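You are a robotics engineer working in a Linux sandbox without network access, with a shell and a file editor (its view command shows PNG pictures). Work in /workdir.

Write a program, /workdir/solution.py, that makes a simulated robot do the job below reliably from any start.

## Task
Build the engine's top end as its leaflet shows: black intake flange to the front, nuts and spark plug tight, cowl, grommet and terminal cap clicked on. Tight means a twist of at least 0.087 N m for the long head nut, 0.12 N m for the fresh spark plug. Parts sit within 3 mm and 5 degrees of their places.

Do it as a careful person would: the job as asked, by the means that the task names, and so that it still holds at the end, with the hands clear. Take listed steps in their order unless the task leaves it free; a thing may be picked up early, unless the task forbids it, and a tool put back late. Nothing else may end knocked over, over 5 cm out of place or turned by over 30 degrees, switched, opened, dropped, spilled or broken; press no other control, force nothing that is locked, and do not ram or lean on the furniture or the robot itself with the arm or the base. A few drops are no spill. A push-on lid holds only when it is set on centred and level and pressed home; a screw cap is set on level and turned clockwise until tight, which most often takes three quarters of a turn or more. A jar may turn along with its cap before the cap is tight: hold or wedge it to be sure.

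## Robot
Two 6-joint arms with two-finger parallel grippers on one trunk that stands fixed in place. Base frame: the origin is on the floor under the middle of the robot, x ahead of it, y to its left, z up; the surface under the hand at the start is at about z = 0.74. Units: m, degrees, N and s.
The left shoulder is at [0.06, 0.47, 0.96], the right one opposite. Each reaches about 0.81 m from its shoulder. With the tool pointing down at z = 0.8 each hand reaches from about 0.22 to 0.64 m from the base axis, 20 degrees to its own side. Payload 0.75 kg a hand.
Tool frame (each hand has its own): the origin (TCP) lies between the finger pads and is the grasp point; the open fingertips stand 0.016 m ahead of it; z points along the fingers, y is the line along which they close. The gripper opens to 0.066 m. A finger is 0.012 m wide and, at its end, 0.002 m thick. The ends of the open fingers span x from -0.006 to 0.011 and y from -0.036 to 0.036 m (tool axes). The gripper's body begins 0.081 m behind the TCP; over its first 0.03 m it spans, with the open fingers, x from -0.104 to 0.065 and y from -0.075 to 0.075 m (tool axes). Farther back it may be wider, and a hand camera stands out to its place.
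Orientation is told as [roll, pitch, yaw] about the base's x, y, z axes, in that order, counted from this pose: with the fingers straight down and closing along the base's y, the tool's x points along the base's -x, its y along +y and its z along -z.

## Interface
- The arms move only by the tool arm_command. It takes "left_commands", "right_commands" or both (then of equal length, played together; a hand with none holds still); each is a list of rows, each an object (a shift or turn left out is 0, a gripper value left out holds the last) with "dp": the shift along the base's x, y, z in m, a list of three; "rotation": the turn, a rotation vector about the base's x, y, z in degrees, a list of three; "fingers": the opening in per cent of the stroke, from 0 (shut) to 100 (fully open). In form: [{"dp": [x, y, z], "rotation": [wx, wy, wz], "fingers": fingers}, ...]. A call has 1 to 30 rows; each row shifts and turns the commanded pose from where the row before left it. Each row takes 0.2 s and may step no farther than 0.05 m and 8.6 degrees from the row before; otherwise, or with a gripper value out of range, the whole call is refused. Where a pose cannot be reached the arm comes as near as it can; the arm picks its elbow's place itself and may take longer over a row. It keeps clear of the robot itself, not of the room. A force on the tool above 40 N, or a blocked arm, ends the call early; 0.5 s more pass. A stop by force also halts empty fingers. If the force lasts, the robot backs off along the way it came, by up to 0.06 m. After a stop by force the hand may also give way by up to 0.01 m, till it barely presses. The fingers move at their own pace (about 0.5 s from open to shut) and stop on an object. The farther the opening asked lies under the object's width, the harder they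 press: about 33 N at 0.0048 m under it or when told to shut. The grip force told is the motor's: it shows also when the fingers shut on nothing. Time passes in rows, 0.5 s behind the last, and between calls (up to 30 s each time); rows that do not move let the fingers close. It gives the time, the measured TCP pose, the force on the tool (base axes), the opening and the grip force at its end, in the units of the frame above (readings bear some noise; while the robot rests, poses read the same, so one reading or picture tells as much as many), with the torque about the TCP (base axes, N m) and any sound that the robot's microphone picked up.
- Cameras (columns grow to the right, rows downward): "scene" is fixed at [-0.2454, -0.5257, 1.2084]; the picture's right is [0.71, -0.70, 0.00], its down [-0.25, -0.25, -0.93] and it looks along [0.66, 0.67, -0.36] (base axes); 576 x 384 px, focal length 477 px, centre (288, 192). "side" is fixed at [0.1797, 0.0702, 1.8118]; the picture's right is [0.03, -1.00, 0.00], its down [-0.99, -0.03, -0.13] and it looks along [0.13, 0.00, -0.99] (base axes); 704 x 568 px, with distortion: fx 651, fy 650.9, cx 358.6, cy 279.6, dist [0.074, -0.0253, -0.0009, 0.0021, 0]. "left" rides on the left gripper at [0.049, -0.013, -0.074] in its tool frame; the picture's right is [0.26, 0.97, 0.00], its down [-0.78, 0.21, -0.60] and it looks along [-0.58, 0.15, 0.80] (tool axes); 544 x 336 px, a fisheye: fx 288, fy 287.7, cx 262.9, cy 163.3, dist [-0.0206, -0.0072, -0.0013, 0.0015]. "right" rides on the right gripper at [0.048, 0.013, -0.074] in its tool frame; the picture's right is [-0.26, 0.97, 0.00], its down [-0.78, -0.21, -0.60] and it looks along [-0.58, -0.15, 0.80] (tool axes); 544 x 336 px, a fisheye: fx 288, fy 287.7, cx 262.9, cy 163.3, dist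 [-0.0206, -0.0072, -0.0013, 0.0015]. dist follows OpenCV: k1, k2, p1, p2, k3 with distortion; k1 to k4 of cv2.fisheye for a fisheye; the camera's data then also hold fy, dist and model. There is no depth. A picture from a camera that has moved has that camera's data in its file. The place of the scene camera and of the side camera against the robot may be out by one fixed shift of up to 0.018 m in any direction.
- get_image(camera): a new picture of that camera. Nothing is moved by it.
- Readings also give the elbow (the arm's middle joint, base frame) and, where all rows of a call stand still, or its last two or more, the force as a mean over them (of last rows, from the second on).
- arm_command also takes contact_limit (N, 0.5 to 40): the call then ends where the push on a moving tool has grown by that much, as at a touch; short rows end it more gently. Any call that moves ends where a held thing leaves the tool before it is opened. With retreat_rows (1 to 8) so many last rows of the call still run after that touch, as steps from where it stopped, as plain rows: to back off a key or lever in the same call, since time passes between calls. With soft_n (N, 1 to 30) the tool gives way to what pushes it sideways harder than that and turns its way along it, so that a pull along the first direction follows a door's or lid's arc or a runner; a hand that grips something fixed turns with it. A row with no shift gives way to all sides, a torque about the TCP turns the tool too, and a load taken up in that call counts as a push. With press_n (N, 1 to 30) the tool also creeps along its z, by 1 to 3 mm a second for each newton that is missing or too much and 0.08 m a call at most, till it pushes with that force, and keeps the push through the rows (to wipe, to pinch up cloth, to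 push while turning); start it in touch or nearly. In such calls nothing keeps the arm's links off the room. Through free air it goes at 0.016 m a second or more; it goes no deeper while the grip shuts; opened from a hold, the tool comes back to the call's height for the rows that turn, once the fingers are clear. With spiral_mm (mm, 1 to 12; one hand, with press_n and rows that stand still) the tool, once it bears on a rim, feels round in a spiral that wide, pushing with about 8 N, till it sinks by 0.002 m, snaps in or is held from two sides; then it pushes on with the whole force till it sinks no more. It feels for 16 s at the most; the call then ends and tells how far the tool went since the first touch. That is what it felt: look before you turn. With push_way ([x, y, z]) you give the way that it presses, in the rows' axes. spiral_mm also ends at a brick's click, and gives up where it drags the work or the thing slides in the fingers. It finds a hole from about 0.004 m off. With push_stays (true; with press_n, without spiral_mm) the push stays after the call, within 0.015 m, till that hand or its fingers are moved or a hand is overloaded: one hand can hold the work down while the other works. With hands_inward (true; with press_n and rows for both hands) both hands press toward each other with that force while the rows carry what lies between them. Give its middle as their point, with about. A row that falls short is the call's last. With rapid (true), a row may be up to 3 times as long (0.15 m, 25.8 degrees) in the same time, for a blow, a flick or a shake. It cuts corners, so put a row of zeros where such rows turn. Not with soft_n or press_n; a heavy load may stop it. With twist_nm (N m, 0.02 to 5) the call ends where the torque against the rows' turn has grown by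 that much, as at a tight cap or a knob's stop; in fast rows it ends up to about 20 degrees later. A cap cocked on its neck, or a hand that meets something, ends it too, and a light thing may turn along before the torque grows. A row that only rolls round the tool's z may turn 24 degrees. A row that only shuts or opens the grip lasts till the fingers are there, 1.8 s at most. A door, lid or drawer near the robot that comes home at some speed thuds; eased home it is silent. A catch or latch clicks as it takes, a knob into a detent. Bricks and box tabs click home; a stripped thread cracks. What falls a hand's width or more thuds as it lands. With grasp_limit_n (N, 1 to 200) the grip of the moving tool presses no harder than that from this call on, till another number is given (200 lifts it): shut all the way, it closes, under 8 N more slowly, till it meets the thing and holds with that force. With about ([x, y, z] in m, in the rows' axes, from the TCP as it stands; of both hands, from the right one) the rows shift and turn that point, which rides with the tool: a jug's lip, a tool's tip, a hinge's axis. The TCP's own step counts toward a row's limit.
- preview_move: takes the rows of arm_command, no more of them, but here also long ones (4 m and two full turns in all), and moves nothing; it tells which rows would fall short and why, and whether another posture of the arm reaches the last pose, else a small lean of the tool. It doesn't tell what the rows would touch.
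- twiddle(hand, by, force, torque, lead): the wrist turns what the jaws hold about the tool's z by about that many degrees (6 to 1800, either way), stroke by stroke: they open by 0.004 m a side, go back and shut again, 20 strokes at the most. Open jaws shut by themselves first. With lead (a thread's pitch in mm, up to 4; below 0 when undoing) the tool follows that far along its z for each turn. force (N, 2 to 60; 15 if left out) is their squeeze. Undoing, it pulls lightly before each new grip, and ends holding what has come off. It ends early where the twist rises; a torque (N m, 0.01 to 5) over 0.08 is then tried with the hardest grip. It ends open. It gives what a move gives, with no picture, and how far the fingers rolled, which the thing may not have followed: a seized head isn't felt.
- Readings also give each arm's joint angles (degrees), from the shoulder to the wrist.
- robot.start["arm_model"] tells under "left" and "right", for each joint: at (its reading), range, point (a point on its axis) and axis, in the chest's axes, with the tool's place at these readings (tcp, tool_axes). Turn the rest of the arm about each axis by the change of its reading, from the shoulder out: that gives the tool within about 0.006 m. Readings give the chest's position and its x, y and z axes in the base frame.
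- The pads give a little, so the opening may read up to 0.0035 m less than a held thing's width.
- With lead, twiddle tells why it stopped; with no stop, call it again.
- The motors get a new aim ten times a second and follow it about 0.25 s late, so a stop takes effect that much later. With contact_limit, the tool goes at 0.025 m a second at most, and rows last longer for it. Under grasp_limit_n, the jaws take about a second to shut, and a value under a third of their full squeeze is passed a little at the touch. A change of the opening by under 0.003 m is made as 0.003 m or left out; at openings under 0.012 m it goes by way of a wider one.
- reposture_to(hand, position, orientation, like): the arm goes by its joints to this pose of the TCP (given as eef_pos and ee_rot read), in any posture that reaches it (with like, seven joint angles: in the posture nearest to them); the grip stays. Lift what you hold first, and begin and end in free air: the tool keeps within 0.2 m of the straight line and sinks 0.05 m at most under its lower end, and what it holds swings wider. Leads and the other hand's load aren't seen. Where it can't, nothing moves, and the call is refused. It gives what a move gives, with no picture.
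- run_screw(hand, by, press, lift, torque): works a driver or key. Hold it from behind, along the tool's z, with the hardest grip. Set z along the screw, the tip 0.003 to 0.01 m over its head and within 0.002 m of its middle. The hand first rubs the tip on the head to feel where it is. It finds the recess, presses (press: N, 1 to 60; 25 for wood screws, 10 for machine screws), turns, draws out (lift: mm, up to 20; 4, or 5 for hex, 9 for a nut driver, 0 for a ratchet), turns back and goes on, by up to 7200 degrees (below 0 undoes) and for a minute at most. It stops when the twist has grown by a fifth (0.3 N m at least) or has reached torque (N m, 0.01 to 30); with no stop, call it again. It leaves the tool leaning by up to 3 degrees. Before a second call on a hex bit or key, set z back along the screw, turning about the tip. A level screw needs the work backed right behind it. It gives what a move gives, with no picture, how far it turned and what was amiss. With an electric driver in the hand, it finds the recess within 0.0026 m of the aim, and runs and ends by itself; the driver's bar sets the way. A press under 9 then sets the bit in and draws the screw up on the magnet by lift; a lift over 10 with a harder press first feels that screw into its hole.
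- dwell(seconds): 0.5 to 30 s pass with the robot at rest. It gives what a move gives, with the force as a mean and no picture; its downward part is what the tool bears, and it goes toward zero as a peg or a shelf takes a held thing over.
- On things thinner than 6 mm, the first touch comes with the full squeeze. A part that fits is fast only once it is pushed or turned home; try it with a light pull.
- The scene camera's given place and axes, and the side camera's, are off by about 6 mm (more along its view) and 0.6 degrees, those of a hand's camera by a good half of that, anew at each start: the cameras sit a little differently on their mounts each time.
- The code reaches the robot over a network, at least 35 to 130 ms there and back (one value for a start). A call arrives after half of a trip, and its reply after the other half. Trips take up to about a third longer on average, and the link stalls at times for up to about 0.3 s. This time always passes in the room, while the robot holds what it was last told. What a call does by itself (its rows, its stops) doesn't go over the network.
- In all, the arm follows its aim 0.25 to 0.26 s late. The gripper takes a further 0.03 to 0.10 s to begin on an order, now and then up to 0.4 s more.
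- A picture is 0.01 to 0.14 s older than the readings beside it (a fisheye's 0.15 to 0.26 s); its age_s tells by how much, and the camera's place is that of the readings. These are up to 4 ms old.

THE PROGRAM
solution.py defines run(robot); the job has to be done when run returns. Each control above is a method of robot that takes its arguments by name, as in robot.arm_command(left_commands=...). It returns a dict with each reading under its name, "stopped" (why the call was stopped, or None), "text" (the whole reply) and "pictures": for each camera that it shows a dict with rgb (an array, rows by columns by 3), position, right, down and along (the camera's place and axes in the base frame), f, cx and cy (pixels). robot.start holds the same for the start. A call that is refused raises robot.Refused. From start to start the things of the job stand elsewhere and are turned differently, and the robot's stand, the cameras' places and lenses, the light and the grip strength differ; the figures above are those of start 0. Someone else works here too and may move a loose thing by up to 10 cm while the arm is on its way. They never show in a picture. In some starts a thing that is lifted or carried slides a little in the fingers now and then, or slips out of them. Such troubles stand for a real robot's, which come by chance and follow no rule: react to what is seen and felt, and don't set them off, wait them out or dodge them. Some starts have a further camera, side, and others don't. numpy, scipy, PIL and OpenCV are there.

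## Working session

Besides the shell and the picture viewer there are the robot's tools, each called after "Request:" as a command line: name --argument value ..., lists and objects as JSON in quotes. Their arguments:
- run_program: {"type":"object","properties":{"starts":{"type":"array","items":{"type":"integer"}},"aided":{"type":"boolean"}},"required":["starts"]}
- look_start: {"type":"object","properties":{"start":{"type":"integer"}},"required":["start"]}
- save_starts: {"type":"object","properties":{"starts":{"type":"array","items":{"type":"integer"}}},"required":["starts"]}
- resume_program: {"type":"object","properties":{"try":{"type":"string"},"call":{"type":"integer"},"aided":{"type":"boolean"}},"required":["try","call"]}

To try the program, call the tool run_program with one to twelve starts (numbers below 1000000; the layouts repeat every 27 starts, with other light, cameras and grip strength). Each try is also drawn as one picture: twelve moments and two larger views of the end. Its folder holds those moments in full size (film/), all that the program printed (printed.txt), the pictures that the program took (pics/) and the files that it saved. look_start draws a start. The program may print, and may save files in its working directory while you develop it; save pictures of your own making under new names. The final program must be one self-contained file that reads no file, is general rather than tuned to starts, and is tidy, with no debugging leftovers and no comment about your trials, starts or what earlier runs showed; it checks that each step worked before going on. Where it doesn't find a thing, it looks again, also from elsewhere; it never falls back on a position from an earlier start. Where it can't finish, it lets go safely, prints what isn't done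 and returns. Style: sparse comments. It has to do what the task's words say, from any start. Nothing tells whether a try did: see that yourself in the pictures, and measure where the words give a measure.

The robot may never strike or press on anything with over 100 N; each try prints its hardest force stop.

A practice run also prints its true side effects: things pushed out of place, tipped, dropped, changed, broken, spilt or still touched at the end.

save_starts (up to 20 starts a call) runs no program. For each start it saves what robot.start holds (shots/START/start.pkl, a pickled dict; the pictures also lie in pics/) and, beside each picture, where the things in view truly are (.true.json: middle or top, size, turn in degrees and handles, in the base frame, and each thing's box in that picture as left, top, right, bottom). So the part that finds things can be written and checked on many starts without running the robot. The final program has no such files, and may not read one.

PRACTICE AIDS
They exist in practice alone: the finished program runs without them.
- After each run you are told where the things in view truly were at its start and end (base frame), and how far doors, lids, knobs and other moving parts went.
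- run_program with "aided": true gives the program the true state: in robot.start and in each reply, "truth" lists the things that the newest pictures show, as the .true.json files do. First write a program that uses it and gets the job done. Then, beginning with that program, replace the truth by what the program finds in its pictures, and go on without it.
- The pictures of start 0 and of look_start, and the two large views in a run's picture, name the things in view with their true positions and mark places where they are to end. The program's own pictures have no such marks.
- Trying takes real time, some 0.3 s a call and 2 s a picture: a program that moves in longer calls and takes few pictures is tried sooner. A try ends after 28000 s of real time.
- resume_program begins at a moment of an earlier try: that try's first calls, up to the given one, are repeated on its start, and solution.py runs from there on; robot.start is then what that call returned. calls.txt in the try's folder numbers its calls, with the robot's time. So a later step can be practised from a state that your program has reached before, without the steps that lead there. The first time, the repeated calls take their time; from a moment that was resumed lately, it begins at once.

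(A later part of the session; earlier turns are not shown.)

```bash
cd /workdir; cat w/src/c_parts.py
```

```text
# ---------------------------------------------------------------- the hand and the engine

LENS_RIM = 1.02
TIP = np.array([3.0, 0.0, 16.75])
WIDE = 66.0


def finger_solids(gap, show=''):
    """Each finger is a wedge under a thick root; its pad leans in toward the tip."""
    out = []
    for s in (1, -1):
        def section(x0, x1, y0, y1):
            return rectangle(x1 - x0, y1 - y0, x=(x0 + x1) / 2, y=s * (gap + y0 + y1) / 2)
        waist = section(-23.6, 15.2, 5.3, 25.2)
        out.append(Solid(waist, -52, 0, section(-4.75, 4.7, 0.1, 2.8), show=show, place=shift(*TIP)))
        out.append(Solid(section(-31, 27, 7, 30), -72, -52, waist, show='', place=shift(*TIP)))
    return out


def finger_lines(gap):
    """The edges of the fingers that their own camera sees."""
    def pad(x, slope, back):
        return [x + slope * back, gap / 2 + 0.07 + 0.101 * back, -back]

    def flank(back):
        return [4.69 + 0.2026 * back, gap / 2 + 2.79 + 0.431 * back, -back]
    lines = [(pad(-4.76, -0.362, 2), pad(-4.76, -0.362, 58), 22), (flank(2), flank(50), 22),
             (pad(-2.8, 0, 0), pad(2.7, 0, 0), 8), (pad(6.1, 0, 71.8), pad(17.1, 0, 71.8), 6),
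             (pad(-4.91, 0.2026, 28), pad(-4.91, 0.2026, 58), 10), (pad(5.36, -0.364, 28), pad(5.36, -0.364, 50), 8)]
    return Wires([(TIP + np.multiply(a, [1, s, 1]), TIP + np.multiply(b, [1, s, 1]), n) for a, b, n in lines for s in (1, -1)])


STUDS = 20.0 * np.array([(1, 1), (-1, 1), (-1, -1), (1, -1)])
DECK, PISTON_TOP, STUD_TOP = 81.85, 109.95, 156.0
CRANK = shift(z=46) @ turn('y', 90)
CRANKCASE = Shape(
    Solid(rectangle(111.3, 131.4, x=9.8), 0.7, 5, pitch=4),
    Solid(rectangle(56.4, 60.4, 6), DECK - 8, DECK, holes=[(0, 0, 18.45)], show='thc'),
    Solid(rectangle(62, 62), 5, DECK - 6, show=''),
    Solid(rectangle(44, 96), 5, 14, show=''),
    rod(16.78, DECK - 8, PISTON_TOP, show='tsc'),
    rod(42, 28, 61, place=CRANK, show=''), rod(18, -44, -28, place=CRANK, show=''), rod(7, -60, -44, place=CRANK, show=''),
    *[rod(2.53, DECK, STUD_TOP, x=x, y=y, show='ts', pitch=2.5) for x, y in STUDS],
    *[rod(4.75, 5, 9.7, x=9.8 + 46.15 * a, y=56 * b, pitch=4) for a in (1, -1) for b in (1, -1)])


# ---------------------------------------------------------------- the parts

def tool_pose(point, azimuth, tilt, roll=0.0):
    """The tool at a point, leaning by tilt from straight down so that it points along the azimuth."""
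    return shift(*point) @ turn('z', azimuth) @ turn('y', -np.asarray(tilt)) @ turn('z', roll) @ DOWN


def grips(point, width, azimuths=(0,), bite=5.0, tilts=range(-60, 61, 6), dislike=0):
    """Ways to hold a part at a point that lies bite behind the fingertips: pose of the tool, width and cost."""
    return [(tool_pose(point, azimuth, tilt) @ shift(*[0, 0, bite] - TIP), width, dislike + abs(tilt) * (0.3 if tilt > 0 else 0.45))
            for azimuth in azimuths for tilt in tilts]


def pinches(width):
    """Ways to take a thin part off a surface, with the fingertips' lower corner on that surface."""
    out = []
    for tilt in range(-42, 43, 6):
        side, inset = np.copysign(1, tilt), min(4.7, 33 / (abs(tilt) + 0.1) - 0.3)
        out.append((tool_pose((-side * inset, 0, 0.4), 0, tilt) @ shift(*-TIP - [side * 4.7, 0, 0]), width, 15 + abs(tilt)))
    return out


def stud_holes(radius):
    return [(x, y, radius) for x, y in STUDS]


class Kind:
    """A sort of part, in a frame at the middle of its foot. It looks the same when turned by period (0: round)."""

    def __init__(self, name, period, squeeze, ways, *solids, flips=False, lies=None):
        self.name, self.period, self.squeeze, self.flips, self.lies = name, period, squeeze, flips, lies
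        self.shape = Shape(*solids)
        self.height, self.radius = self.shape.corners[:, 2].max(), norm(self.shape.corners[:, :2]).max()
        self.tools, self.widths, self.costs = map(np.array, zip(*ways))
        self.twins = turn('z', np.arange(0, 360, period or 15))
        if flips:
            self.twins = np.r_[self.twins, shift(z=self.height) @ turn('x', 180) @ self.twins]


STEEP = range(-108, 109, 6)
BASE_GASKET = Kind('base gasket', 180, 6, grips((0, 0, 0.7), 60, bite=8, dislike=4) + grips((0, 0, 0.7), 56, [90], 8),
                   Solid(rectangle(55.8, 59.8, 6), 0, 1.5, holes=[(0, 0, 19.1)] + stud_holes(3.75)))
BORE = [(0, 0, 17.13)] + stud_holes(3.47)
BARREL = Kind('barrel', 360, 200, grips((0, 0, 42), 58, [90, 270], 4) + grips((0, 24, 41), 16, [0, 180], 6, dislike=15)
              + grips((0, -24, 41), 16, [0, 180], 6, dislike=15),
              Solid(rectangle(58.1, 64, 7.5), 1.9, 47.8, holes=BORE, show='tbsc'),
              Solid(rectangle(53.8, 53.8, 5.9), 47.8, 48, holes=BORE, show='thc'),
              Solid(rectangle(21.6, 27.3, 3), 29, 34.2, place=shift(z=24) @ turn('y', -90), show='ts'),
              rod(5.5, 34.2, 34.3, place=shift(z=24) @ turn('y', -90), show='t'))
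COPPER_GASKET = Kind('copper gasket', 180, 6, grips((0, 0, 0.5), 54, [0, 90], 8),
                     Solid(rectangle(53.9, 53.9, 6), 0, 1, holes=[(0, 0, 17.6)] + stud_holes(3.75)))
HEAD = Kind('head', 180, 200, grips((0, 0, 22.5), 22, range(0, 180, 15), 4),
            Solid(rectangle(58, 64, 7.2), 2.2, 13.8, holes=stud_holes(3.62), show='tbshc'), Solid(rectangle(54, 54, 6), 0, 2.2, show=''),
            rod(11.3, 13.8, 27.2, show='ts'), rod(8, 27.2, 27.25, holes=[(0, 0, 7.07)], show='hc'))
WASHER = Kind('washer', 0, 12, grips((0, 0, 0.8), 14, bite=4) + pinches(14),
              rod(6.95, 0, 1.6, holes=[(0, 0, 3.46)], show='th', pitch=1), flips=True)
NUT = Kind('nut', 60, 200, grips((0, 0, 11), 10, bite=3, tilts=STEEP) + grips((0, 0, 11), 11.5, [30], 3, STEEP, dislike=20),
           Solid(polygon(10, 6), 0, 16, holes=[(0, 0, 2.97)], show='tbshc', pitch=1), flips=True, lies=5.0)
PLUG = Kind('spark plug', 60, 200, grips((0, 0, 16.5), 19, bite=3, tilts=STEEP) + grips((0, 0, 32), 10.6, [0, 30], 4, STEEP, dislike=25),
            rod(6.65, 0, 7.85, show='bs'), rod(8.95, 7.85, 11.9, show='bs'), Solid(polygon(18.9, 6), 11.9, 19, show='tbsc'),
            rod(7.35, 19, 25.8, 5.3, show='s'), rod(5.3, 25.8, 36.9, show='ts'), rod(2.85, 39, 45.1, show='ts'), lies=9.5)
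COWL = Kind('cowl', 180, 200, grips((0, 0, 39.5), 37.6, range(0, 180, 15), 3),
            Solid(rectangle(64.8, 70.9, 9.1), 0, 32.7, holes=[(0, 0, 14.7)], show='tbs'),
            rod(18.8, 32.7, 43, holes=[(0, 0, 14.7)], show='tshc'),
            *[Solid(rectangle(43.5, 3, y=y), 32.6, 32.7, show='t') for y in (-30.1, -24.05, 24.05, 30.1)])
GROMMET = Kind('grommet', 0, 10, grips((0, 0, 11), 41.8, bite=2.5),
               rod(20.9, 6.6, 13.4, holes=[(0, 0, 11.7)], show='tbs'), rod(20.9, 13.4, 15, 18.3, holes=[(0, 0, 11.7)], show='th'),
               rod(14.5, 0, 6.6, holes=[(0, 0, 11.8)], show='bsh'))
CAP = Kind('terminal cap', 0, 15, grips((0, 0, 23), 17.4, bite=4, tilts=STEEP),
           rod(8.7, 0, 30, show='bs'), rod(8.7, 30, 32.5, 6.4, show='tbs'), rod(8, 0, 0.1, holes=[(0, 0, 6)], show='hc'), lies=8.7)

RACK = Shape(Solid(rectangle(24, 160), 0, 6, show='tsc'), *[Solid(rectangle(24, 8.4, y=y), 6, 15, show='tsc') for y in (-66, -22, 22, 66)])
RAILS = Shape(Solid(rectangle(40, 142), 0, 6, show='tsc'), *[Solid(rectangle(40, 8, y=y), 6, 15, show='tsc') for y in (-60, -30, 30, 60)])
BLOCK = Shape(Solid(rectangle(34, 34), 0, 15.6, show='tbsc'))


class Part(Frame):
    def __init__(self, kind, pose):
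        super().__init__(pose, kind.shape)
        self.kind, self.mounted = kind, False

    @property
    def middle(self):
        return carry(self.pose, [0, 0, self.kind.height / 2])
```

```bash
cd /workdir; cat w/src/d_vision.py w/src/e_arm.py
```

```text
# ---------------------------------------------------------------- pictures

def sample(image, uv):
    uv = uv.astype(np.float32)
    return cv2.remap(image, uv[..., 0], uv[..., 1], cv2.INTER_CUBIC, borderMode=cv2.BORDER_REPLICATE)


class View:
    """A hand camera's picture, with the frames of the hand and the camera when it was taken."""
    BINS, PAD = 8, 70

    def __init__(self, picture, hand, mount, gap):
        self.rgb = np.ascontiguousarray(picture['rgb'])
        self.focal = np.array([picture['f'], picture.get('fy', picture['f'])])
        self.centre = np.array([picture['cx'], picture['cy']])
        self.bend = np.r_[np.asarray(picture['dist'])[3::-1], 1.0]
        self.size = np.array(self.rgb.shape[1::-1])
        self.hand, self.gap = Frame(hand), gap
        self.camera = Frame(mount, parent=self.hand)
        self.tone = cv2.GaussianBlur(np.sqrt(self.rgb.astype(np.float32) + 8) * 16, (0, 0), 0.6)
        self.clear = self.clear_of_fingers()
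        self.edge_maps = None

    @property
    def eye(self):
        return self.camera.pose[:3, 3]

    def project(self, points):
        X = carry(inverse(self.camera.pose), points)
        r = norm(X[..., :2]) + 1e-9
        angle = np.arctan2(r, X[..., 2])
        return X[..., :2] * (angle * np.polyval(self.bend, np.minimum(angle, 1.4) ** 2) / r)[..., None] * self.focal + self.centre

    def ray(self, uv):
        x = (np.asarray(uv, float) - self.centre) / self.focal
        angle = r = norm(x)[..., None] + 1e-9
        for _ in range(5):
            angle = r / np.polyval(self.bend, angle ** 2)
        return np.concatenate([x / r * np.sin(angle), np.cos(angle)], -1) @ self.camera.pose[:3, :3].T

    def on_level(self, uv, z):
        way = self.ray(uv)
        return self.eye + way * (z - self.eye[2]) / np.minimum(way[..., 2:], -1e-3)

    def tints(self):
        """Brightness, redness and blueness of each pixel as logarithms, counted from those of the table."""
        rgb = np.log(cv2.GaussianBlur(self.rgb.astype(np.float32), (0, 0), 0.8) + 6)
        v, u = np.nonzero(self.clear[::6, ::6])
        x, y, _ = self.on_level(6 * np.c_[u, v], 0).T
        table = (np.abs(x + 30) < 180) & (np.abs(y - 30) < 330)
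        r, g, b = np.moveaxis(rgb - np.median(rgb[6 * v, 6 * u][table | (table.sum() < 80)], 0), -1, 0)
        return np.stack([g, r - g, b - g], -1)

    def clear_of_fingers(self):
        mask = np.zeros(self.size[::-1], np.uint8)
        for solid in finger_solids(self.gap):
            a, b = solid.corners[:, None], solid.corners[None]
            points = np.concatenate([(a + t * (b - a)).reshape(-1, 3) for t in (0, 0.25, 0.5)])
            uv = self.project(carry(self.hand.pose, points))
            cv2.fillConvexPoly(mask, cv2.convexHull(np.round(uv).astype(np.int32)), 1)
        mask = cv2.dilate(mask, np.ones((5, 5), np.uint8))
        v, u = np.indices(mask.shape)
        mask[norm((np.stack([u, v], -1) - self.centre) / self.focal) > LENS_RIM] = 1
        mask[:3] = mask[-3:] = mask[:, :3] = mask[:, -3:] = 1
        return mask == 0

    def shows(self, uv):
        i = np.clip(np.round(uv).astype(int), 0, self.size - 1)
        return self.clear[i[..., 1], i[..., 0]]

    def outline(self, body, blockers=()):
        """The body's edge points that this camera should see, as rows of point and tangent in the body's frame."""
        T = body.pose
        edges = body.shape.edges[body.shape.facing(carry(inverse(T), self.eye))]
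        edges = edges[self.shows(self.project(carry(T, edges[:, :3])))]
        for other in [body] + [b for b in blockers if b is not body]:
            back = inverse(other.pose)
            edges = edges[~other.shape.hides(carry(back @ T, edges[:, :3]), carry(back, self.eye))]
        return edges[:, :6]

    def across(self, T, edges):
        """World points, their pixels, the edges' normals in the picture and the pixel shift along these per mm."""
        P, tangent = carry(T, edges[:, :3]), edges[:, 3:6] @ T[:3, :3].T
        side = unit(np.cross(P - self.eye, tangent))
        uv, ahead, aside = self.project(np.stack([P, P + 0.1 * tangent, P + 0.1 * side]))
        normal = unit(ahead - uv)[:, ::-1] * [1, -1]
        return P, uv, normal, side * ((aside - uv) * normal).sum(1)[:, None] / 0.1

    def find_edges(self, uv, normal, reach):
        """Distance along each normal to the likeliest edge, and how much that edge counts."""
        steps = np.arange(-reach - 1, reach + 1.01, 0.5)
        line = uv[:, None] + steps[:, None] * normal[:, None]
        tangent = (normal[:, ::-1] * [1, -1])[:, None]
        a, b, c = (sample(self.tone, line + k * tangent) for k in (-1, 0, 1))
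        mean = (a + b + c) / 3
        G = norm(mean[:, 2:] - mean[:, :-2])
        straight = G[:, 1:-1] > 0.9 * norm(c - a)[:, 2:-2]
        peak = (G[:, 1:-1] >= G[:, 2:]) & (G[:, 1:-1] >= G[:, :-2]) & straight
        merit = peak * np.sqrt(G[:, 1:-1]) * np.exp(-0.5 * (steps[2:-2] / (0.8 * reach)) ** 2)
        rows, i = np.arange(len(uv)), merit.argmax(1) + 1
        before, top, after = G[rows, i - 1], G[rows, i], G[rows, i + 1]
        distance = steps[i + 1] + np.clip(0.25 * (before - after) / (before - 2 * top + after - 1e-9), -0.5, 0.5)
        return distance, (merit.max(1) > 0) * np.clip((top - 3) / 10, 0, 1)

    def maps(self):
        """For each edge direction, how near every pixel is to such an edge."""
        if self.edge_maps is None:
            gx, gy = cv2.Sobel(self.tone, -1, 1, 0) / 8, cv2.Sobel(self.tone, -1, 0, 1) / 8
            xx, yy, xy = (gx * gx).sum(2), (gy * gy).sum(2), (gx * gy).sum(2)
            strength, angle = np.sqrt(xx + yy), 0.5 * np.arctan2(2 * xy, xx - yy)
            v, u = np.indices(strength.shape)
            here, step = np.stack([u, v], -1), np.stack([np.cos(angle), np.sin(angle)], -1)
            ridge = (strength >= sample(strength, here + step)) & (strength >= sample(strength, here - step))
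            edge = ridge * np.clip((strength - 2.5) / 7, 0, 1) * self.clear
            maps = []
            for k in range(self.BINS):
                match = edge * np.clip(3 * np.cos(2 * angle - 2 * np.pi * k / self.BINS) - 1.6, 0, 1)
                spread = cv2.GaussianBlur(cv2.dilate(match.astype(np.float32), np.ones((2, 2), np.uint8), anchor=(0, 0)), (0, 0), 0.9)
                maps.append(np.pad(np.where(self.clear, spread, 0.15), self.PAD, constant_values=0.15))
            self.edge_maps = np.array(maps, np.float32)
        return self.edge_maps

    def slide(self, T, edges, reach):
        """Slides an outline over the picture. Gives the best match and the pixels that its middle goes from and to."""
        edges = edges[::len(edges) // 250 + 1]
        _, uv, normal, _ = self.across(T, edges)
        k = np.round(np.arctan2(normal[:, 1], normal[:, 0]) / np.pi * self.BINS).astype(int) % self.BINS
        reach = int(min(reach, self.PAD))
        at = np.clip(np.floor(uv).astype(int), 0, self.size - 1) + self.PAD - reach
        windows = np.lib.stride_tricks.sliding_window_view(self.maps(), (2 * reach + 1,) * 2, (1, 2))
        score = windows[k, at[:, 1], at[:, 0]].mean(0)
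        v, u = np.unravel_index(score.argmax(), score.shape)
        return score[v, u], uv.mean(0), uv.mean(0) + [u - reach, v - reach]


def refine(pairs, free, blockers=(), reaches=(4, 3, 2, 1.5, 1.5)):
    """Moves the free frames till, for each pair of a view and a body, the body's edges lie on the picture's.

    free maps a frame to (expected pose, spread of its six nudges). Gives the share of each body's edge
    points that each view confirms, with their number, and the information that the pictures hold.
    """
    frames = list(free)
    bodies = list(dict.fromkeys([body for _, body in pairs] + list(blockers)))
    support = {}
    for step, reach in enumerate(reaches):
        if step % 2 == 0:
            outlines = {(view, body): view.outline(body, bodies) for view, body in pairs}
        H, g = np.zeros((6 * len(frames),) * 2), np.zeros(6 * len(frames))
        for (view, body), edges in outlines.items():
            support[view, body] = 0.0, len(edges)
            if len(edges) < 4:
                continue
            P, uv, normal, slope = view.across(body.pose, edges)
            distance, trust = view.find_edges(uv, normal, reach)
            J = np.zeros((len(P), len(g)))
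            for i, frame in enumerate(frames):
                sign = (frame in body.chain()) - (frame in view.camera.chain())
                if sign:
                    axes = frame.parent.pose[:3, :3] if frame.parent else np.eye(3)
                    J[:, 6 * i:6 * i + 6] = sign * np.c_[np.radians(np.cross(P - frame.pose[:3, 3], slope)) @ axes, slope @ axes]
            weight = trust / (1 + (distance / (0.3 * reach)) ** 2) / (0.4 * reach) ** 2
            H += J.T @ (J * weight[:, None])
            g += J.T @ (weight * distance)
            support[view, body] = np.mean((trust > 0.15) & (np.abs(distance) < 0.8)), len(edges)
        if frames:
            prior = np.concatenate([np.asarray(free[f][1], float) ** -2 for f in frames])
            drift = np.concatenate([offset(f.local, free[f][0]) for f in frames])
            d = np.linalg.solve(H + np.diag(prior), g - prior * drift)
            for i, frame in enumerate(frames):
                frame.local = nudged(frame.local, d[6 * i:6 * i + 6])
    return support, H


def spread(degrees, mm):
    return np.r_[np.broadcast_to(degrees, 3), np.broadcast_to(mm, 3)]


def share(support):
    shares, counts = np.array(list(support.values())).T
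    return shares @ counts / max(counts.sum(), 1)


# ---------------------------------------------------------------- the arms

class Calibration:
    """Takes joint readings to the true pose of the fingers, learned from pictures of the engine."""
    SPREAD = np.r_[0.3, 0.3, 4, 60, 60, 4, 0.01, 3, 3, 3, 3, 3, 0.02, 0.15, 0.15, 0.8, 0.8, 0.02, 0.3, 0.3, 0.3, 0.6, 0.6, 0.6]

    def __init__(self, shoulder):
        self.shoulder, self.values, self.sights = shoulder, np.zeros(24), []

    def terms(self, values):
        return nudged(self.shoulder, values[:6]), values[6:12], values[12:18], nudged(np.eye(4), values[18:])

    def hand(self, q, values=None, torques=None):
        base, zero, flex, tool = self.terms(self.values if values is None else values)
        return base @ links(q + zero + flex * (weight_torques(q) if torques is None else torques))[2] @ tool

    def joints(self, T):
        base, zero, flex, tool = self.terms(self.values)
        q = joints_for(inverse(base) @ T @ inverse(tool)) - zero
        return q - flex * weight_torques(q)

    def learn(self, q, T, information):
        slack = np.linalg.inv(information + np.diag(spread(10, 50.0) ** -2)) + np.diag(spread(0.1, 0.4) ** 2)
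        self.sights.append((q, T, np.linalg.inv(np.linalg.cholesky(slack))))
        Q, seen, weights = map(np.array, zip(*self.sights))
        torques = weight_torques(Q)

        def misfit(values):
            miss = np.einsum('nij,nj->ni', weights, offset(seen, self.hand(Q, values, torques)))
            miss *= (1 + (miss ** 2).sum(1, keepdims=True) / 40) ** -0.25
            return np.r_[miss.ravel(), values / self.SPREAD]
        self.values = least_squares(misfit, self.values, x_scale=self.SPREAD, max_nfev=12).x


class Arm:
    """One arm. Its joints trail their command by a sag and a band of friction, which every move allows for."""

    def __init__(self, rig, side):
        self.rig, self.side = rig, side
        self.shoulder = shift(60, 470 if side == 'left' else -470, 960)
        self.calibration = Calibration(shift(-500, 0, -740) @ self.shoulder)
        self.mount = inverse(self.shoulder @ links(self.q)[2]) @ camera_pose(rig.robot.start['pictures'][side])
        self.command, self.bias, self.drift = self.q, np.zeros((2, 6)), np.eye(4)
        self.held = None

    def reading(self, name):
        return np.array(self.rig.reply[f'{self.side}_{name}'], float)

    @property
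    def q(self):
        T = np.eye(4)
        T[:3, :3] = Rotation.from_euler('xyz', self.reading('ee_rot'), degrees=True).as_matrix()
        return joints_for(inverse(self.shoulder) @ shift(*self.reading('eef_pos') * 1000) @ T @ DOWN)

    @property
    def hand(self):
        return self.drift @ self.calibration.hand(self.q)

    @property
    def pose(self):
        """Lets the arm stand as the parent frame of what it holds."""
        return self.hand

    def joints(self, T):
        return self.calibration.joints(inverse(self.drift) @ T)

    @property
    def gap(self):
        return float(self.reading('finger_gap')) * 1000

    @property
    def base(self):
        return self.calibration.terms(self.calibration.values)[0]

    def reset(self, q):
        """Goes to these joints by an absolute order, so that the commanded pose is known."""
        T = self.shoulder @ links(q)[2]
        like = np.insert(q * ([-1, 1, 1, -1, 1, -1] if self.side == 'left' else 1), 2, 0)
        self.rig.call('reposture_to', hand=self.side, position=list(T[:3, 3] / 1000), like=list(like),
                      orientation=list(Rotation.from_matrix((T @ DOWN)[:3, :3]).as_euler('xyz', degrees=True)))
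        self.command = np.array(q, float)

    def send(self, commands, gap=None, **options):
        """Plays joint commands as rows. False where the robot stopped early."""
        steps = []
        for q in commands:
            last = steps[-1] if steps else self.command
            d = offset(links(q)[2], links(last)[2])
            count = int(max(norm(d[:3]) / 7.5, norm(d[3:]) / 42, np.abs(q - last).max() / 9)) + 1
            steps += [last + (q - last) * (i + 1) / count for i in range(count)]
        while steps:
            part, steps = steps[:30], steps[30:]
            poses = links([self.command] + part)[2]
            rows = [dict(dp=list(d[3:] / 1000), rotation=list(d[:3])) for d in offset(poses[1:], poses[:-1])]
            if gap is not None:
                rows[0]['fingers'] = float(np.clip(gap / WIDE * 100, 0, 100))
            reply = self.rig.call('arm_command', **{self.side + '_commands': rows}, **options)
            self.command = part[-1]
            if reply['stopped'] or 'short' in reply['text']:
                self.command = self.q
                return False
        return True

    def lag(self, q, way):
        load = weight_torques(q)
        sag = np.array([0, 0.17 + 0.13 * load[1], 0.45, 0.9 * load[3], 0.15, 0])
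        band = np.array([0.11, 0.21 + 0.08 * load[1], 0.4, 0.18, 0.2, 0.1])
        return sag - way * band + np.where(way > 0, self.bias[0], self.bias[1])

    def follow(self, path, **options):
        """Moves the joints themselves through these readings."""
        last, command, commands = self.q, self.command, []
        for q in path:
            moves = np.abs(q - last) > 0.04
            command = np.where(moves, q - self.lag(q, np.sign(q - last)), command)
            last = np.where(moves, q, last)
            commands.append(command)
        return self.send(commands, **options)

    def resync(self, q, gain=0.4):
        """After a move to q through free air: the commanded pose creeps away from what the rows add up to."""
        miss = self.q - q
        self.command = self.command + miss * np.where(np.abs(miss) > 0.8, 0.8, gain)

    def arc(self, q, start=None, pace=1.0):
        """Joint readings from start to q, evenly by the joints."""
        start = self.q if start is None else start
        poses = links(np.linspace(start, q, 9))[2]
        d = offset(poses[1:], poses[:-1])
        count = int(max(norm(d[:, :3]).sum() / 6.5, norm(d[:, 3:]).sum() / 28, np.abs(q - start).max() / 8) / pace) + 1
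        return np.linspace(start, q, count + 1)[1:]

    def line(self, T, start=None, step=8.0):
        """Joint readings that take the hand straight to T."""
        start = self.hand if start is None else start
        d = offset(T, start)
        count = int(max(norm(d[3:]) / step, norm(d[:3]) / 5)) + 1
        return self.joints(np.array([nudged(start, d * (i + 1) / count) for i in range(count)]))

    def steer(self, T, step=8.0, **options):
        path = self.line(T, step=step)
        if joint_margin(path).min() < -6:
            raise Trouble(f'the {self.side} arm cannot reach that far')
        return self.follow(path, **options)

    def settle(self, q):
        """One small correction toward these readings, learning what the lag model misses."""
        before = self.q
        self.follow([q])
        miss, moved = self.q - q, np.abs(self.q - before) > 0.04
        for row, way in enumerate((1, -1)):
            asked = (q - before) * way > 0.04
            self.bias[row] += asked * np.where(moved, 0.4, 0.8) * np.clip(miss, -0.5, 0.5)

    def home_in(self, T, probes, tolerance, height=1.5, tries=10):
        """Settles on T till the probe points, given in the hand's frame, are that near sideways and in height."""
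        q = self.joints(T)
        if joint_margin(q) < -6:
            raise Trouble(f'the {self.side} arm cannot reach that far')
        for _ in range(tries):
            miss = carry(self.hand, probes) - carry(T, probes)
            if norm(miss[:, :2]).max() < tolerance and abs(miss[:, 2].mean()) < height:
                return True
            self.settle(q)
            tolerance *= 1.05
        return False

    def fingers(self, gap, force=None):
        options = {} if force is None else dict(grasp_limit_n=force)
        self.send([self.command] * 2, gap=gap, **options)

    def look(self):
        self.rig.rest()
        picture = self.rig.call('get_image', camera=self.side)['pictures'][self.side]
        view = View(picture, self.hand, self.mount, self.gap)
        view.arm, view.q = self, self.q
        return view


def camera_pose(picture):
    T = shift(*np.array(picture['position']) * 1000)
    T[:3, :3] = Rotation.from_matrix(np.c_[picture['right'], picture['down'], picture['along']]).as_matrix()
    return T


class Rig:
    def __init__(self, robot):
        self.robot, self.reply, self.still = robot, dict(robot.start), False
        self.left, self.right = self.arms = Arm(self, 'left'), Arm(self, 'right')

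    def call(self, name, **arguments):
        reply = getattr(self.robot, name)(**arguments)
        self.reply.update({k: v for k, v in reply.items() if k != 'pictures'})
        self.still = name in ('dwell', 'get_image')
        return reply

    def rest(self):
        """Pictures come late, so the arms have to stand for a moment first."""
        if not self.still:
            self.call('dwell', seconds=0.5)

    def other(self, arm):
        return self.right if arm is self.left else self.left
```

```bash
cd /workdir; cat w/src/f_room.py w/src/h_start.py w/src/j_bench.py
```

```text
# ---------------------------------------------------------------- keeping clear

def skin(solids, pitch):
    """Points spread over the faces of four-sided solids."""
    points = []
    for solid in solids:
        low, high = solid.corners[:4], solid.corners[4:]
        for t in np.linspace(0, 1, int(norm(high - low).max() / pitch) + 2):
            ring = low + t * (high - low)
            for a, b in zip(ring, np.roll(ring, -1, 0)):
                points.append(np.linspace(a, b, int(norm(b - a) / pitch) + 1, endpoint=False))
    return np.concatenate(points)


PALM_SOLIDS = [Solid(rectangle(76, 150), -135, -79, show=''), Solid(rectangle(36, 66, x=50), -115, -78, show=''),
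               Solid(rectangle(70, 56, x=-70), -150, -88, show=''), Solid(rectangle(70, 70), -230, -135, show='')]
PALM = skin(PALM_SOLIDS, 18)
BALLS = np.array([(0, 0, -5, 38), (0, 35, -55, 38), (0, -35, -55, 38), (0, 45, -105, 45), (0, -45, -105, 45),
                  (-72, 0, -115, 45), (45, 0, -92, 38), (0, 0, -165, 48)], float)


def hand_shape(gap):
    return Shape(*finger_solids(gap, 's'), *PALM_SOLIDS)


def forearm(arm, Q):
    elbow, wrist, _ = (arm.base @ T for T in links(Q))
    t = np.linspace(0, 1, 9)[:, None]
    return elbow[..., None, :3, 3] * t + wrist[..., None, :3, 3] * (1 - t)


def balls(arm, Q):
    return np.concatenate([carry(arm.calibration.hand(Q), BALLS[:, :3]), forearm(arm, Q)], -2), np.r_[BALLS[:, 3], [45] * 9]


def apart(arm, Q, other, q=None):
    """Room between this arm, at each of the readings Q, and the other."""
    (here, r), (there, s) = balls(arm, Q), balls(other, other.q if q is None else q)
    return (norm(here[..., None, :] - there) - r[:, None] - s).min((-1, -2))


def widened(image, radius):
    return cv2.dilate(image, cv2.getStructuringElement(cv2.MORPH_ELLIPSE, (2 * radius + 1,) * 2))


class Relief:
    """The height of everything on the table on a 1 mm grid, and how deep the robot would reach into it."""
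    CORNER, SIZE = np.array([-400, -480]), (840, 1120)

    def __init__(self, bodies, floor):
        self.heights = floor.copy()
        for body in bodies:
            for solid in body.shape.solids:
                corners, T = carry(body.pose, solid.corners), body.pose @ solid.place
                cells = np.clip(corners[:, :2] - self.CORNER, 0, np.array(self.SIZE) - 2)
                (x0, y0), (x1, y1) = cells.min(0).astype(int), cells.max(0).astype(int) + 2
                mask = np.zeros((x1 - x0, y1 - y0), np.uint8)
                cv2.fillConvexPoly(mask, cv2.convexHull(np.round(cells - [x0, y0]).astype(np.int32)[:, ::-1].copy()), 1)
                if lean(T) < 10 and solid.holes and solid.holes[0][2] > 10:
                    cv2.circle(mask, tuple(np.round(T[:2, 3] - self.CORNER - [x0, y0]).astype(int)[::-1].tolist()), int(solid.holes[0][2]), 0, -1)
                patch = self.heights[x0:x1, y0:y1]
                patch[mask > 0] = np.maximum(patch[mask > 0], corners[:, 2].max())
        self.maps = {0: self.heights}

    def depth(self, points, margin):
        if margin not in self.maps:
            self.maps[margin] = widened(self.heights, margin)
        i = np.clip(np.nan_to_num(points[..., :2] - self.CORNER + 0.5), 0, np.array(self.SIZE) - 1).astype(np.int32)
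        return np.maximum(self.maps[margin][i[..., 0], i[..., 1]] - points[..., 2], 0).max(-1)

    def arm_depth(self, arm, Q, margin=0):
        palm = carry(arm.calibration.hand(Q), PALM) - [0, 0, 4 + margin]
        return np.maximum(self.depth(palm, 10 + margin), self.depth(forearm(arm, Q) - [0, 0, 40 + margin], 36))

    def reach_depth(self, arm, Q, margin):
        """The same for the whole arm with its fingers and its load."""
        points = skin(finger_solids(arm.gap), 9)
        if arm.held:
            points = np.r_[points, carry(arm.held.local, arm.held.shape.corners[::2])]
        fingers = carry(arm.calibration.hand(Q), points) - [0, 0, margin]
        return np.maximum(self.depth(fingers, 4 + margin), self.arm_depth(arm, Q, margin))


def raised(q, height):
    """Joint readings with the hand that much higher, drawn in where the arm would have to stretch."""
    T = shift(z=height) @ links(q)[2]
    wrist = T[:3, 3] - HAND * T[:3, 2]
    T[:2, 3] -= unit(wrist[:2]) * max(0, norm(wrist[:2]) - np.sqrt(max(590 ** 2 - wrist[2] ** 2, 0)))
    up = joints_for(T)
    return np.clip(np.where(np.abs(up - q) < 60, up, q), JOINT_LOW + 3, JOINT_HIGH - 3) if height else q


def route(arm, goal, relief):
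    """Way points to the goal by the joints, and how near the way comes to anything."""
    start, best = arm.q, None
    for first, last in sorted(np.ndindex(5, 5), key=sum):
        stops = [start, raised(start, 55 * first), raised(goal, 55 * last), goal]
        Q = np.concatenate([arm.arc(b, a, pace=0.5) for a, b in zip(stops, stops[1:])])
        gap = apart(arm, Q, arm.rig.other(arm))
        risk = np.maximum(relief.reach_depth(arm, Q, 1), -gap)
        cost = 30 * risk.sum() + relief.reach_depth(arm, Q, 14).sum() + np.maximum(25 - gap, 0).sum() + 0.5 * len(Q)
        if best is None or cost < best[0]:
            best = cost, stops, risk[2:-2].max(initial=0)
        if cost <= 0.5 * len(Q):
            break
    return best[1:]


def travel(arm, goal, relief):
    stops, risk = route(arm, goal, relief)
    if risk > 6:
        raise Trouble(f'the {arm.side} arm has no free way')
    pace, arm.drift = 0.7 if arm.held else 1.0, np.eye(4)
    if not arm.follow(np.concatenate([arm.arc(b, a, pace) for a, b in zip(stops, stops[1:])])):
        raise Trouble(f'the {arm.side} arm was stopped on its way')
    arm.resync(goal)


class Clutter:
    """What stands on the table, carved out by the pictures: wherever bare table shows, the way there is empty."""
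    LEVELS = np.array([2, 9, 17, 27, 40, 55, 70])

    def __init__(self):
        x, y = np.meshgrid(np.arange(-260, 330, 2), np.arange(-380, 500, 2), indexing='ij')
        self.ground = np.stack([x, y], -1)
        self.solid = np.ones((len(self.LEVELS) - 1,) + x.shape, bool)

    def carve(self, view):
        bare = bare_table(view)
        near = norm(self.ground - view.eye[:2]) < 380
        for solid, z in zip(self.solid, self.LEVELS):
            where = np.nonzero(solid & near)
            uv = view.project(np.c_[self.ground[where], np.full(len(where[0]), z)])
            i = np.clip(np.round(uv).astype(int), 0, view.size - 1)
            solid[where] = ~bare[i[:, 1], i[:, 0]]


# ---------------------------------------------------------------- getting to know the arms

def fit_fingers(arm):
    """Finds where the camera truly sits against the fingers."""
    views = []
    for gap in WIDE, 34:
        arm.fingers(gap)
        views.append(arm.look())
    arm.fingers(WIDE)
    hand = Frame(np.eye(4))
    camera, pairs = Frame(arm.mount, parent=hand), []
    for view in views:
        view.camera = camera
        view.clear[3:-3, 3:-3] = True
        pairs.append((view, Frame(np.eye(4), finger_lines(view.gap), hand)))
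    best, expected = (0.0, arm.mount), {camera: (arm.mount, spread(1.0, 4.0))}
    for guess in np.r_[np.zeros((1, 3)), 4 * np.eye(3), -4 * np.eye(3)]:
        camera.local = shift(*guess) @ arm.mount
        support, _ = refine(pairs, expected, reaches=(24, 18, 14, 10, 8, 6, 4, 3, 2, 1.5, 1.5))
        best = max(best, (share(support), camera.local), key=lambda b: b[0])
        if best[0] > 0.85:
            break
    if best[0] > 0.7:
        arm.mount = best[1]
    return best[0] > 0.7


def fit_view(view, bodies, blockers=(), reach=6, turns=(0,)):
    """Corrects the hand's pose in a view by things whose places are known. Gives the support and the information."""
    start, best = view.hand.local, None
    edges = np.concatenate([np.c_[carry(b.pose, e[:, :3]), e[:, 3:] @ b.pose[:3, :3].T]
                            for b in bodies for e in [view.outline(b, list(bodies) + list(blockers))]])
    if len(edges) < 30:
        return 0.0, np.zeros((6, 6))
    middle, eye = edges[:, :3].mean(0), view.eye

    def swung(T, rotation):
        return shift(*eye) @ nudged(np.eye(4), np.r_[rotation, 0, 0, 0]) @ shift(*-eye) @ T
    for angle in turns:
        view.hand.local = swung(start, unit(middle - eye) * angle)
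        score, here, there = view.slide(np.eye(4), edges, reach)
        if best is None or score > best[0]:
            best = score, swung(view.hand.local, np.degrees(np.cross(view.ray(there), view.ray(here))))
    view.hand.local = best[1]
    loose = spread(reach / 8, reach / 3)
    reaches = (8, 6, 5) * (reach > 20) + (4, 3, 2, 1.5, 1.5)
    support, information = refine([(view, b) for b in bodies], {view.hand: (start, loose)}, blockers, reaches)
    return share(support), information


def camera_poses(arm, target, distances, elevations, azimuths, rolls):
    """Hand poses whose camera has the target just clear of the fingertips, and the numbers that made each."""
    grid = np.stack(np.meshgrid(distances, elevations, azimuths, rolls, indexing='ij'), -1).reshape(-1, 4)
    way = unit(TIP + [8, 0, 10] - arm.mount[:3, 3])
    aim = np.eye(4)
    aim[:3, :3] = np.array([np.cross([0, 1, 0], way), np.cross(way, np.cross([0, 1, 0], way)), way])
    aim[:3, :3] = unit(aim[:3, :3])
    back = np.zeros((len(grid), 4, 4)) + np.eye(4)
    back[:, 2, 3] = -grid[:, 0]
    return tool_pose(target, grid[:, 2], 90 - grid[:, 1], grid[:, 3]) @ back @ aim @ shift(*-arm.mount[:3, 3]), grid


def aim(arm, target, distance, elevation, azimuth, roll=0):
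    """Looks at the target from above all things, as nearly from there as the arm can."""
    azimuth += heading(np.subtract(target, arm.base[:3, 3]))
    poses, grid = camera_poses(arm, target, distance + np.array([0, 30, 60]), elevation + np.arange(-24, 25, 6),
                               azimuth + np.arange(-20, 21, 10), [roll])
    Q = arm.calibration.joints(poses)
    cost = norm((grid - [distance, elevation, azimuth, roll]) / [3, 1, 1, 1])
    cost[(joint_margin(Q) < 4) | (poses[:, 2, 3] < STUD_TOP + 45)] = np.inf
    if np.isinf(cost.min()):
        return None
    arm.follow(arm.arc(Q[cost.argmin()]))
    return arm.look()


def blue_patches(view):
    """Middle and size of each blue patch on the table, the largest first."""
    _, red, blue = np.moveaxis(view.tints(), -1, 0)
    mask = ((blue - red > 0.75) & (blue > 0.35) & view.clear).astype(np.uint8)
    count, labels = cv2.connectedComponents(cv2.dilate(mask, np.ones((15, 15), np.uint8)))
    for k in np.argsort(-np.bincount(labels[mask > 0], minlength=count))[:4]:
        uv = np.argwhere((labels == k) & (mask > 0))[:, ::-1]
        if len(uv) > 120:
            middle, size, _ = cv2.minAreaRect(view.on_level(uv, 5)[:, :2].astype(np.float32))
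            if norm(np.array(middle)) < 240:
                yield np.array(middle), size


def find_engine(arm, engine):
    """Sets the world frame by the engine on its blue plate."""
    targets, tried = [(0, 20), (-60, -80), (-60, 120), (80, -80), (80, 120)], []
    while targets:
        tried.append(targets.pop(0))
        view = aim(arm, (*tried[-1], 0), 400, 55, 0)
        for middle, size in blue_patches(view) if view else []:
            if norm(np.subtract(tried, middle)).min() > 20:
                targets.insert(0, middle)
            if 85 < min(size) and max(size) < 165:
                start, moved = view.hand.local, shift(*[9.75, 0] - middle)
                view.hand.local = moved @ start
                support, information = fit_view(view, [engine], reach=30, turns=np.arange(-12, 13, 3))
                if support > 0.55:
                    arm.calibration = Calibration(moved @ arm.calibration.shoulder)
                    arm.calibration.learn(view.q, view.hand.local, information)
                    return True
                view.hand.local = start
    return False


def calibrate(arm, engine):
    for place in ((300, 55, 0, 0), (260, 65, 30, 0), (260, 60, -30, 0), (240, 75, 0, 60), (240, 75, 0, -60), (230, 45, 20, 20),
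                  (230, 40, -25, -20), (210, 55, 45, 0), (300, 35, 0, 0), (210, 55, -45, 0), (190, 50, 0, 0)):
        view = aim(arm, (0, 0, 85), *place)
        if view:
            early = len(arm.calibration.sights) < 6
            support, information = fit_view(view, [engine], reach=40 if early else 12, turns=np.arange(-6, 7, 3) if early else (0,))
            if support > 0.6:
                arm.calibration.learn(view.q, view.hand.local, information)
    return len(arm.calibration.sights) >= 7


# ---------------------------------------------------------------- handling

class Bench:
    """What is known of the table, and the moves that handle its parts."""

    def __init__(self, rig):
        self.rig, self.engine = rig, Frame(np.eye(4), CRANKCASE)
        self.parts, self.fixtures = [], []

    def bodies(self, without=()):
        return [self.engine] + self.fixtures + [p for p in self.parts if p.parent is None and p not in without]

    def stack(self):
        return [self.engine] + [p for p in self.parts if p.mounted]

    def relief(self, without=()):
        return Relief(self.bodies(without), self.floor())

    def park(self, arm):
        s = 1 if arm.side == 'left' else -1
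        q = joints_for(inverse(arm.shoulder) @ tool_pose((330, s * 370, 1040), -s * 20, 3))
        if np.abs(arm.q - q).max() > 3:
            travel(arm, q, self.relief())

    def vantage(self, arm, target, distance, elevation, azimuth, relief=None):
        """Takes the best picture of the target that the arm can, the azimuth counted from its own side."""
        relief = relief or self.relief()
        azimuth += heading(target - arm.base[:3, 3])
        poses, grid = camera_poses(arm, target, distance + np.array([0, 20, 45, 80, 130]), np.arange(20, 91, 5),
                                   azimuth + np.arange(-45, 46, 15), [0])
        Q = arm.calibration.joints(poses)
        cost = norm((grid - [distance, elevation, azimuth, 0]) / [2, 1, 1.5, 1]) + 999 * (joint_margin(Q) < 4)
        best = np.argsort(cost)[:150]
        best = best[cost[best] < 999]
        if len(best):
            best = best[(relief.reach_depth(arm, Q[best], 8) == 0) & (apart(arm, Q[best], self.rig.other(arm)) > 20)]
        if not len(best):
            return None
        travel(arm, Q[best[0]], relief)
        return arm.look()

    def fit(self, part, views, loose, reach=0):
        """Fits a resting part to the views. Gives the share of its edges that they confirm."""
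        blockers = [b for b in self.bodies() if norm(b.pose[:2, 3] - part.pose[:2, 3]) < 130]
        free = {view.hand: (view.hand.local, spread(0.12, 0.5)) for view in views}
        free[part] = part.local, loose
        pairs = [(view, body) for view in views for body in [part] + self.stack() * part.mounted]
        support, _ = refine(dict.fromkeys(pairs), free, blockers, (9, 7, 6, 5)[4 - reach:] + (4, 3, 2, 1.5, 1.5))
        return share({k: v for k, v in support.items() if k[1] is part})

    def examine(self, arm, part):
        """Two close looks at a resting part."""
        relief = self.relief()
        views = [self.vantage(arm, part.middle, 135 + part.kind.radius, elevation, azimuth, relief) for elevation, azimuth in ((55, 40), (80, -20))]
        views = [view for view in views if view]
        return views, self.fit(part, views, spread(3, 3), reach=4)

    def effort(self, arm, kind, pose, rise, near, far):
        """For each way to hold the kind at this pose: the cost, and the twin of the pose that has it."""
        tools = pose @ kind.twins[:, None] @ kind.tools
        Q = arm.calibration.joints(tools)
        margin = np.minimum(joint_margin(Q), joint_margin(arm.calibration.joints(shift(z=rise) @ tools)))
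        cost = np.where((margin > 0) & (tools[..., 2, 2] < 0.2), np.maximum(12 - margin, 0) ** 1.5 * 0.6, np.inf)
        cost += np.maximum(np.abs(Q[..., 3]) - 45, 0) * 0.1 + np.abs(Q[..., 5]) * 0.02
        cost[np.isnan(cost)] = np.inf
        for width in set(kind.widths):
            at = np.isfinite(cost) & (kind.widths == width)
            if at.any():
                points = carry(tools[at], skin(finger_solids(min(width + 7, WIDE)), 4))
                cost[at] += (15 * near.depth(points, 0) + 2 * far.depth(points, 2) + 0.6 * far.depth(points, 6)
                             + 6 * near.arm_depth(arm, Q[at]) + 0.6 * near.arm_depth(arm, Q[at], 10))
        return cost.min(0), cost.argmin(0)

    def pick(self, arm, part, grasp, width, views):
        """Takes a resting part with the tool at grasp, given in the part's frame."""
        relief, opening = self.relief(), min(width + 8, WIDE)
        arm.fingers(WIDE)
        rise = relief.reach_depth(arm, arm.calibration.joints(part.pose @ grasp), 6)
        rise = max(rise, carry(part.pose, part.shape.corners)[:, 2].max() - carry(part.pose @ grasp, TIP)[2]) + 12
        travel(arm, arm.calibration.joints(shift(z=rise) @ part.pose @ grasp), relief)
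        view = arm.look()
        support = self.fit(part, views + [view], spread(2, 1.5))
        arm.drift = view.hand.local @ inverse(arm.calibration.hand(view.q))
        log('last look', support, offset(arm.drift @ arm.hand, arm.hand))
        T = part.pose @ grasp
        arm.fingers(opening)
        press = 2.0 * (part.kind is WASHER)
        for _ in range(4):
            arm.steer(shift(z=4.5) @ T)
            arm.home_in(shift(z=4.5) @ T, TIP[None], 0.7, tries=5)
            arm.steer(shift(z=-press) @ T)
            miss = carry(arm.hand, TIP) - carry(T, TIP)
            log('at grasp', miss, arm.reading('force'))
            if norm(miss[:2]) < 1.3 and -2 - press < miss[2] < 1 - press / 2:
                break
        arm.fingers(width - 3.5 if part.kind is GROMMET else 0, part.kind.squeeze)
        log('gap', arm.gap, 'for', width, 'force', arm.reading('grip_force'), offset(arm.hand, T))
        if abs(arm.gap - width + 1.5) > 3.5:
            raise Trouble(f'the {part.kind.name} is not in the fingers')
        part.local = inverse(arm.hand) @ part.pose
        part.local[1, 3] = inverse(grasp)[1, 3]
        part.parent, arm.held = arm, part
        if DEV.get('track'): inhand(arm, 'closed'); arm.steer(shift(z=4) @ T); inhand(arm, 'up4')
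        arm.steer(shift(z=rise + 8) @ T)
        if DEV.get('track'): inhand(arm, 'up')

    def release(self, arm, opening):
        part = arm.held
        part.local, part.parent, arm.held = part.pose, None, None
        arm.fingers(opening)

    def watch(self, arm, part, poses):
        """Puts the other arm where its camera has a good view of the part as this arm brings it to these poses."""
        watcher, relief = self.rig.other(arm), self.relief()
        target = carry(poses[0], [0, 0, min(part.kind.height / 2, 8)])
        views, grid = camera_poses(watcher, target, [170, 200, 240], np.arange(10, 61, 10),
                                   heading(target - watcher.base[:3, 3]) + np.arange(-60, 61, 15), [-40, 0, 40])
        Q, hand = watcher.calibration.joints(views), poses[0] @ inverse(part.local)
        ok = np.flatnonzero(joint_margin(Q) > 4)
        ok = ok[relief.reach_depth(watcher, Q[ok], 10) == 0]
        for pose in poses:
            ok = ok[apart(watcher, Q[ok], arm, arm.calibration.joints(pose @ inverse(part.local))) > 15]
        if not len(ok):
            return None
        own = unit(target - carry(hand, arm.mount[:3, 3]))
        blockers = [Frame(hand, hand_shape(arm.gap))] + self.stack()
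        points = carry(poses[0], part.shape.edges[::len(part.shape.edges) // 60 + 1, :3])
        cost = {}
        for i in ok:
            eye = carry(views[i], watcher.mount[:3, 3])
            key = tuple(grid[i, :3])
            if key not in cost:
                hidden = np.any([b.shape.hides(carry(inverse(b.pose), points), carry(inverse(b.pose), eye)) for b in blockers], 0)
                cost[key] = 100 * hidden.mean() + 40 * (unit(target - eye) @ own) ** 2 + 0.15 * grid[i, 0] + 0.4 * abs(grid[i, 1] - 28)
        best = min(ok, key=lambda i: cost[tuple(grid[i, :3])] + 0.1 * abs(grid[i, 3]))
        log('watch', grid[best], cost[tuple(grid[best, :3])])
        travel(watcher, Q[best], relief)
        return watcher

    def measure(self, arm, watcher, loose, reach=0):
        """Finds the hand and the held part against the engine. Gives the share of the part's edges that are confirmed."""
        part, own = arm.held, arm.look()
        views = [own] + ([watcher.look()] if watcher else [])
        part.parent, fingers = own.hand, Frame(np.eye(4), hand_shape(own.gap), own.hand)
        free = {view.hand: (view.hand.local, spread(0.25, 0.8)) for view in views}
        free[part] = part.local, loose
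        pairs = [(view, body) for view in views for body in [part] + self.stack()] + [(view, fingers) for view in views[1:]]
        support, H = refine(pairs, free, [fingers], (12, 9, 7, 5)[4 - reach:] + (4, 3, 2, 1.5, 1.5))
        shot(views, [part] + self.stack() + [fingers], part)
        log('measure', [np.round(support[k], 2).tolist() for k in support if k[1] in (part, self.engine, fingers)], 'hand', offset(own.hand.local, free[own.hand][0]),
            'grip', offset(part.local, free[part][0]), 'gap', own.gap)
        part.parent, arm.drift = arm, own.hand.local @ inverse(arm.calibration.hand(own.q))
        for view in views[1:]:
            watcher.drift = view.hand.local @ inverse(watcher.calibration.hand(view.q))
        return share({k: v for k, v in support.items() if k[1] is part})
```

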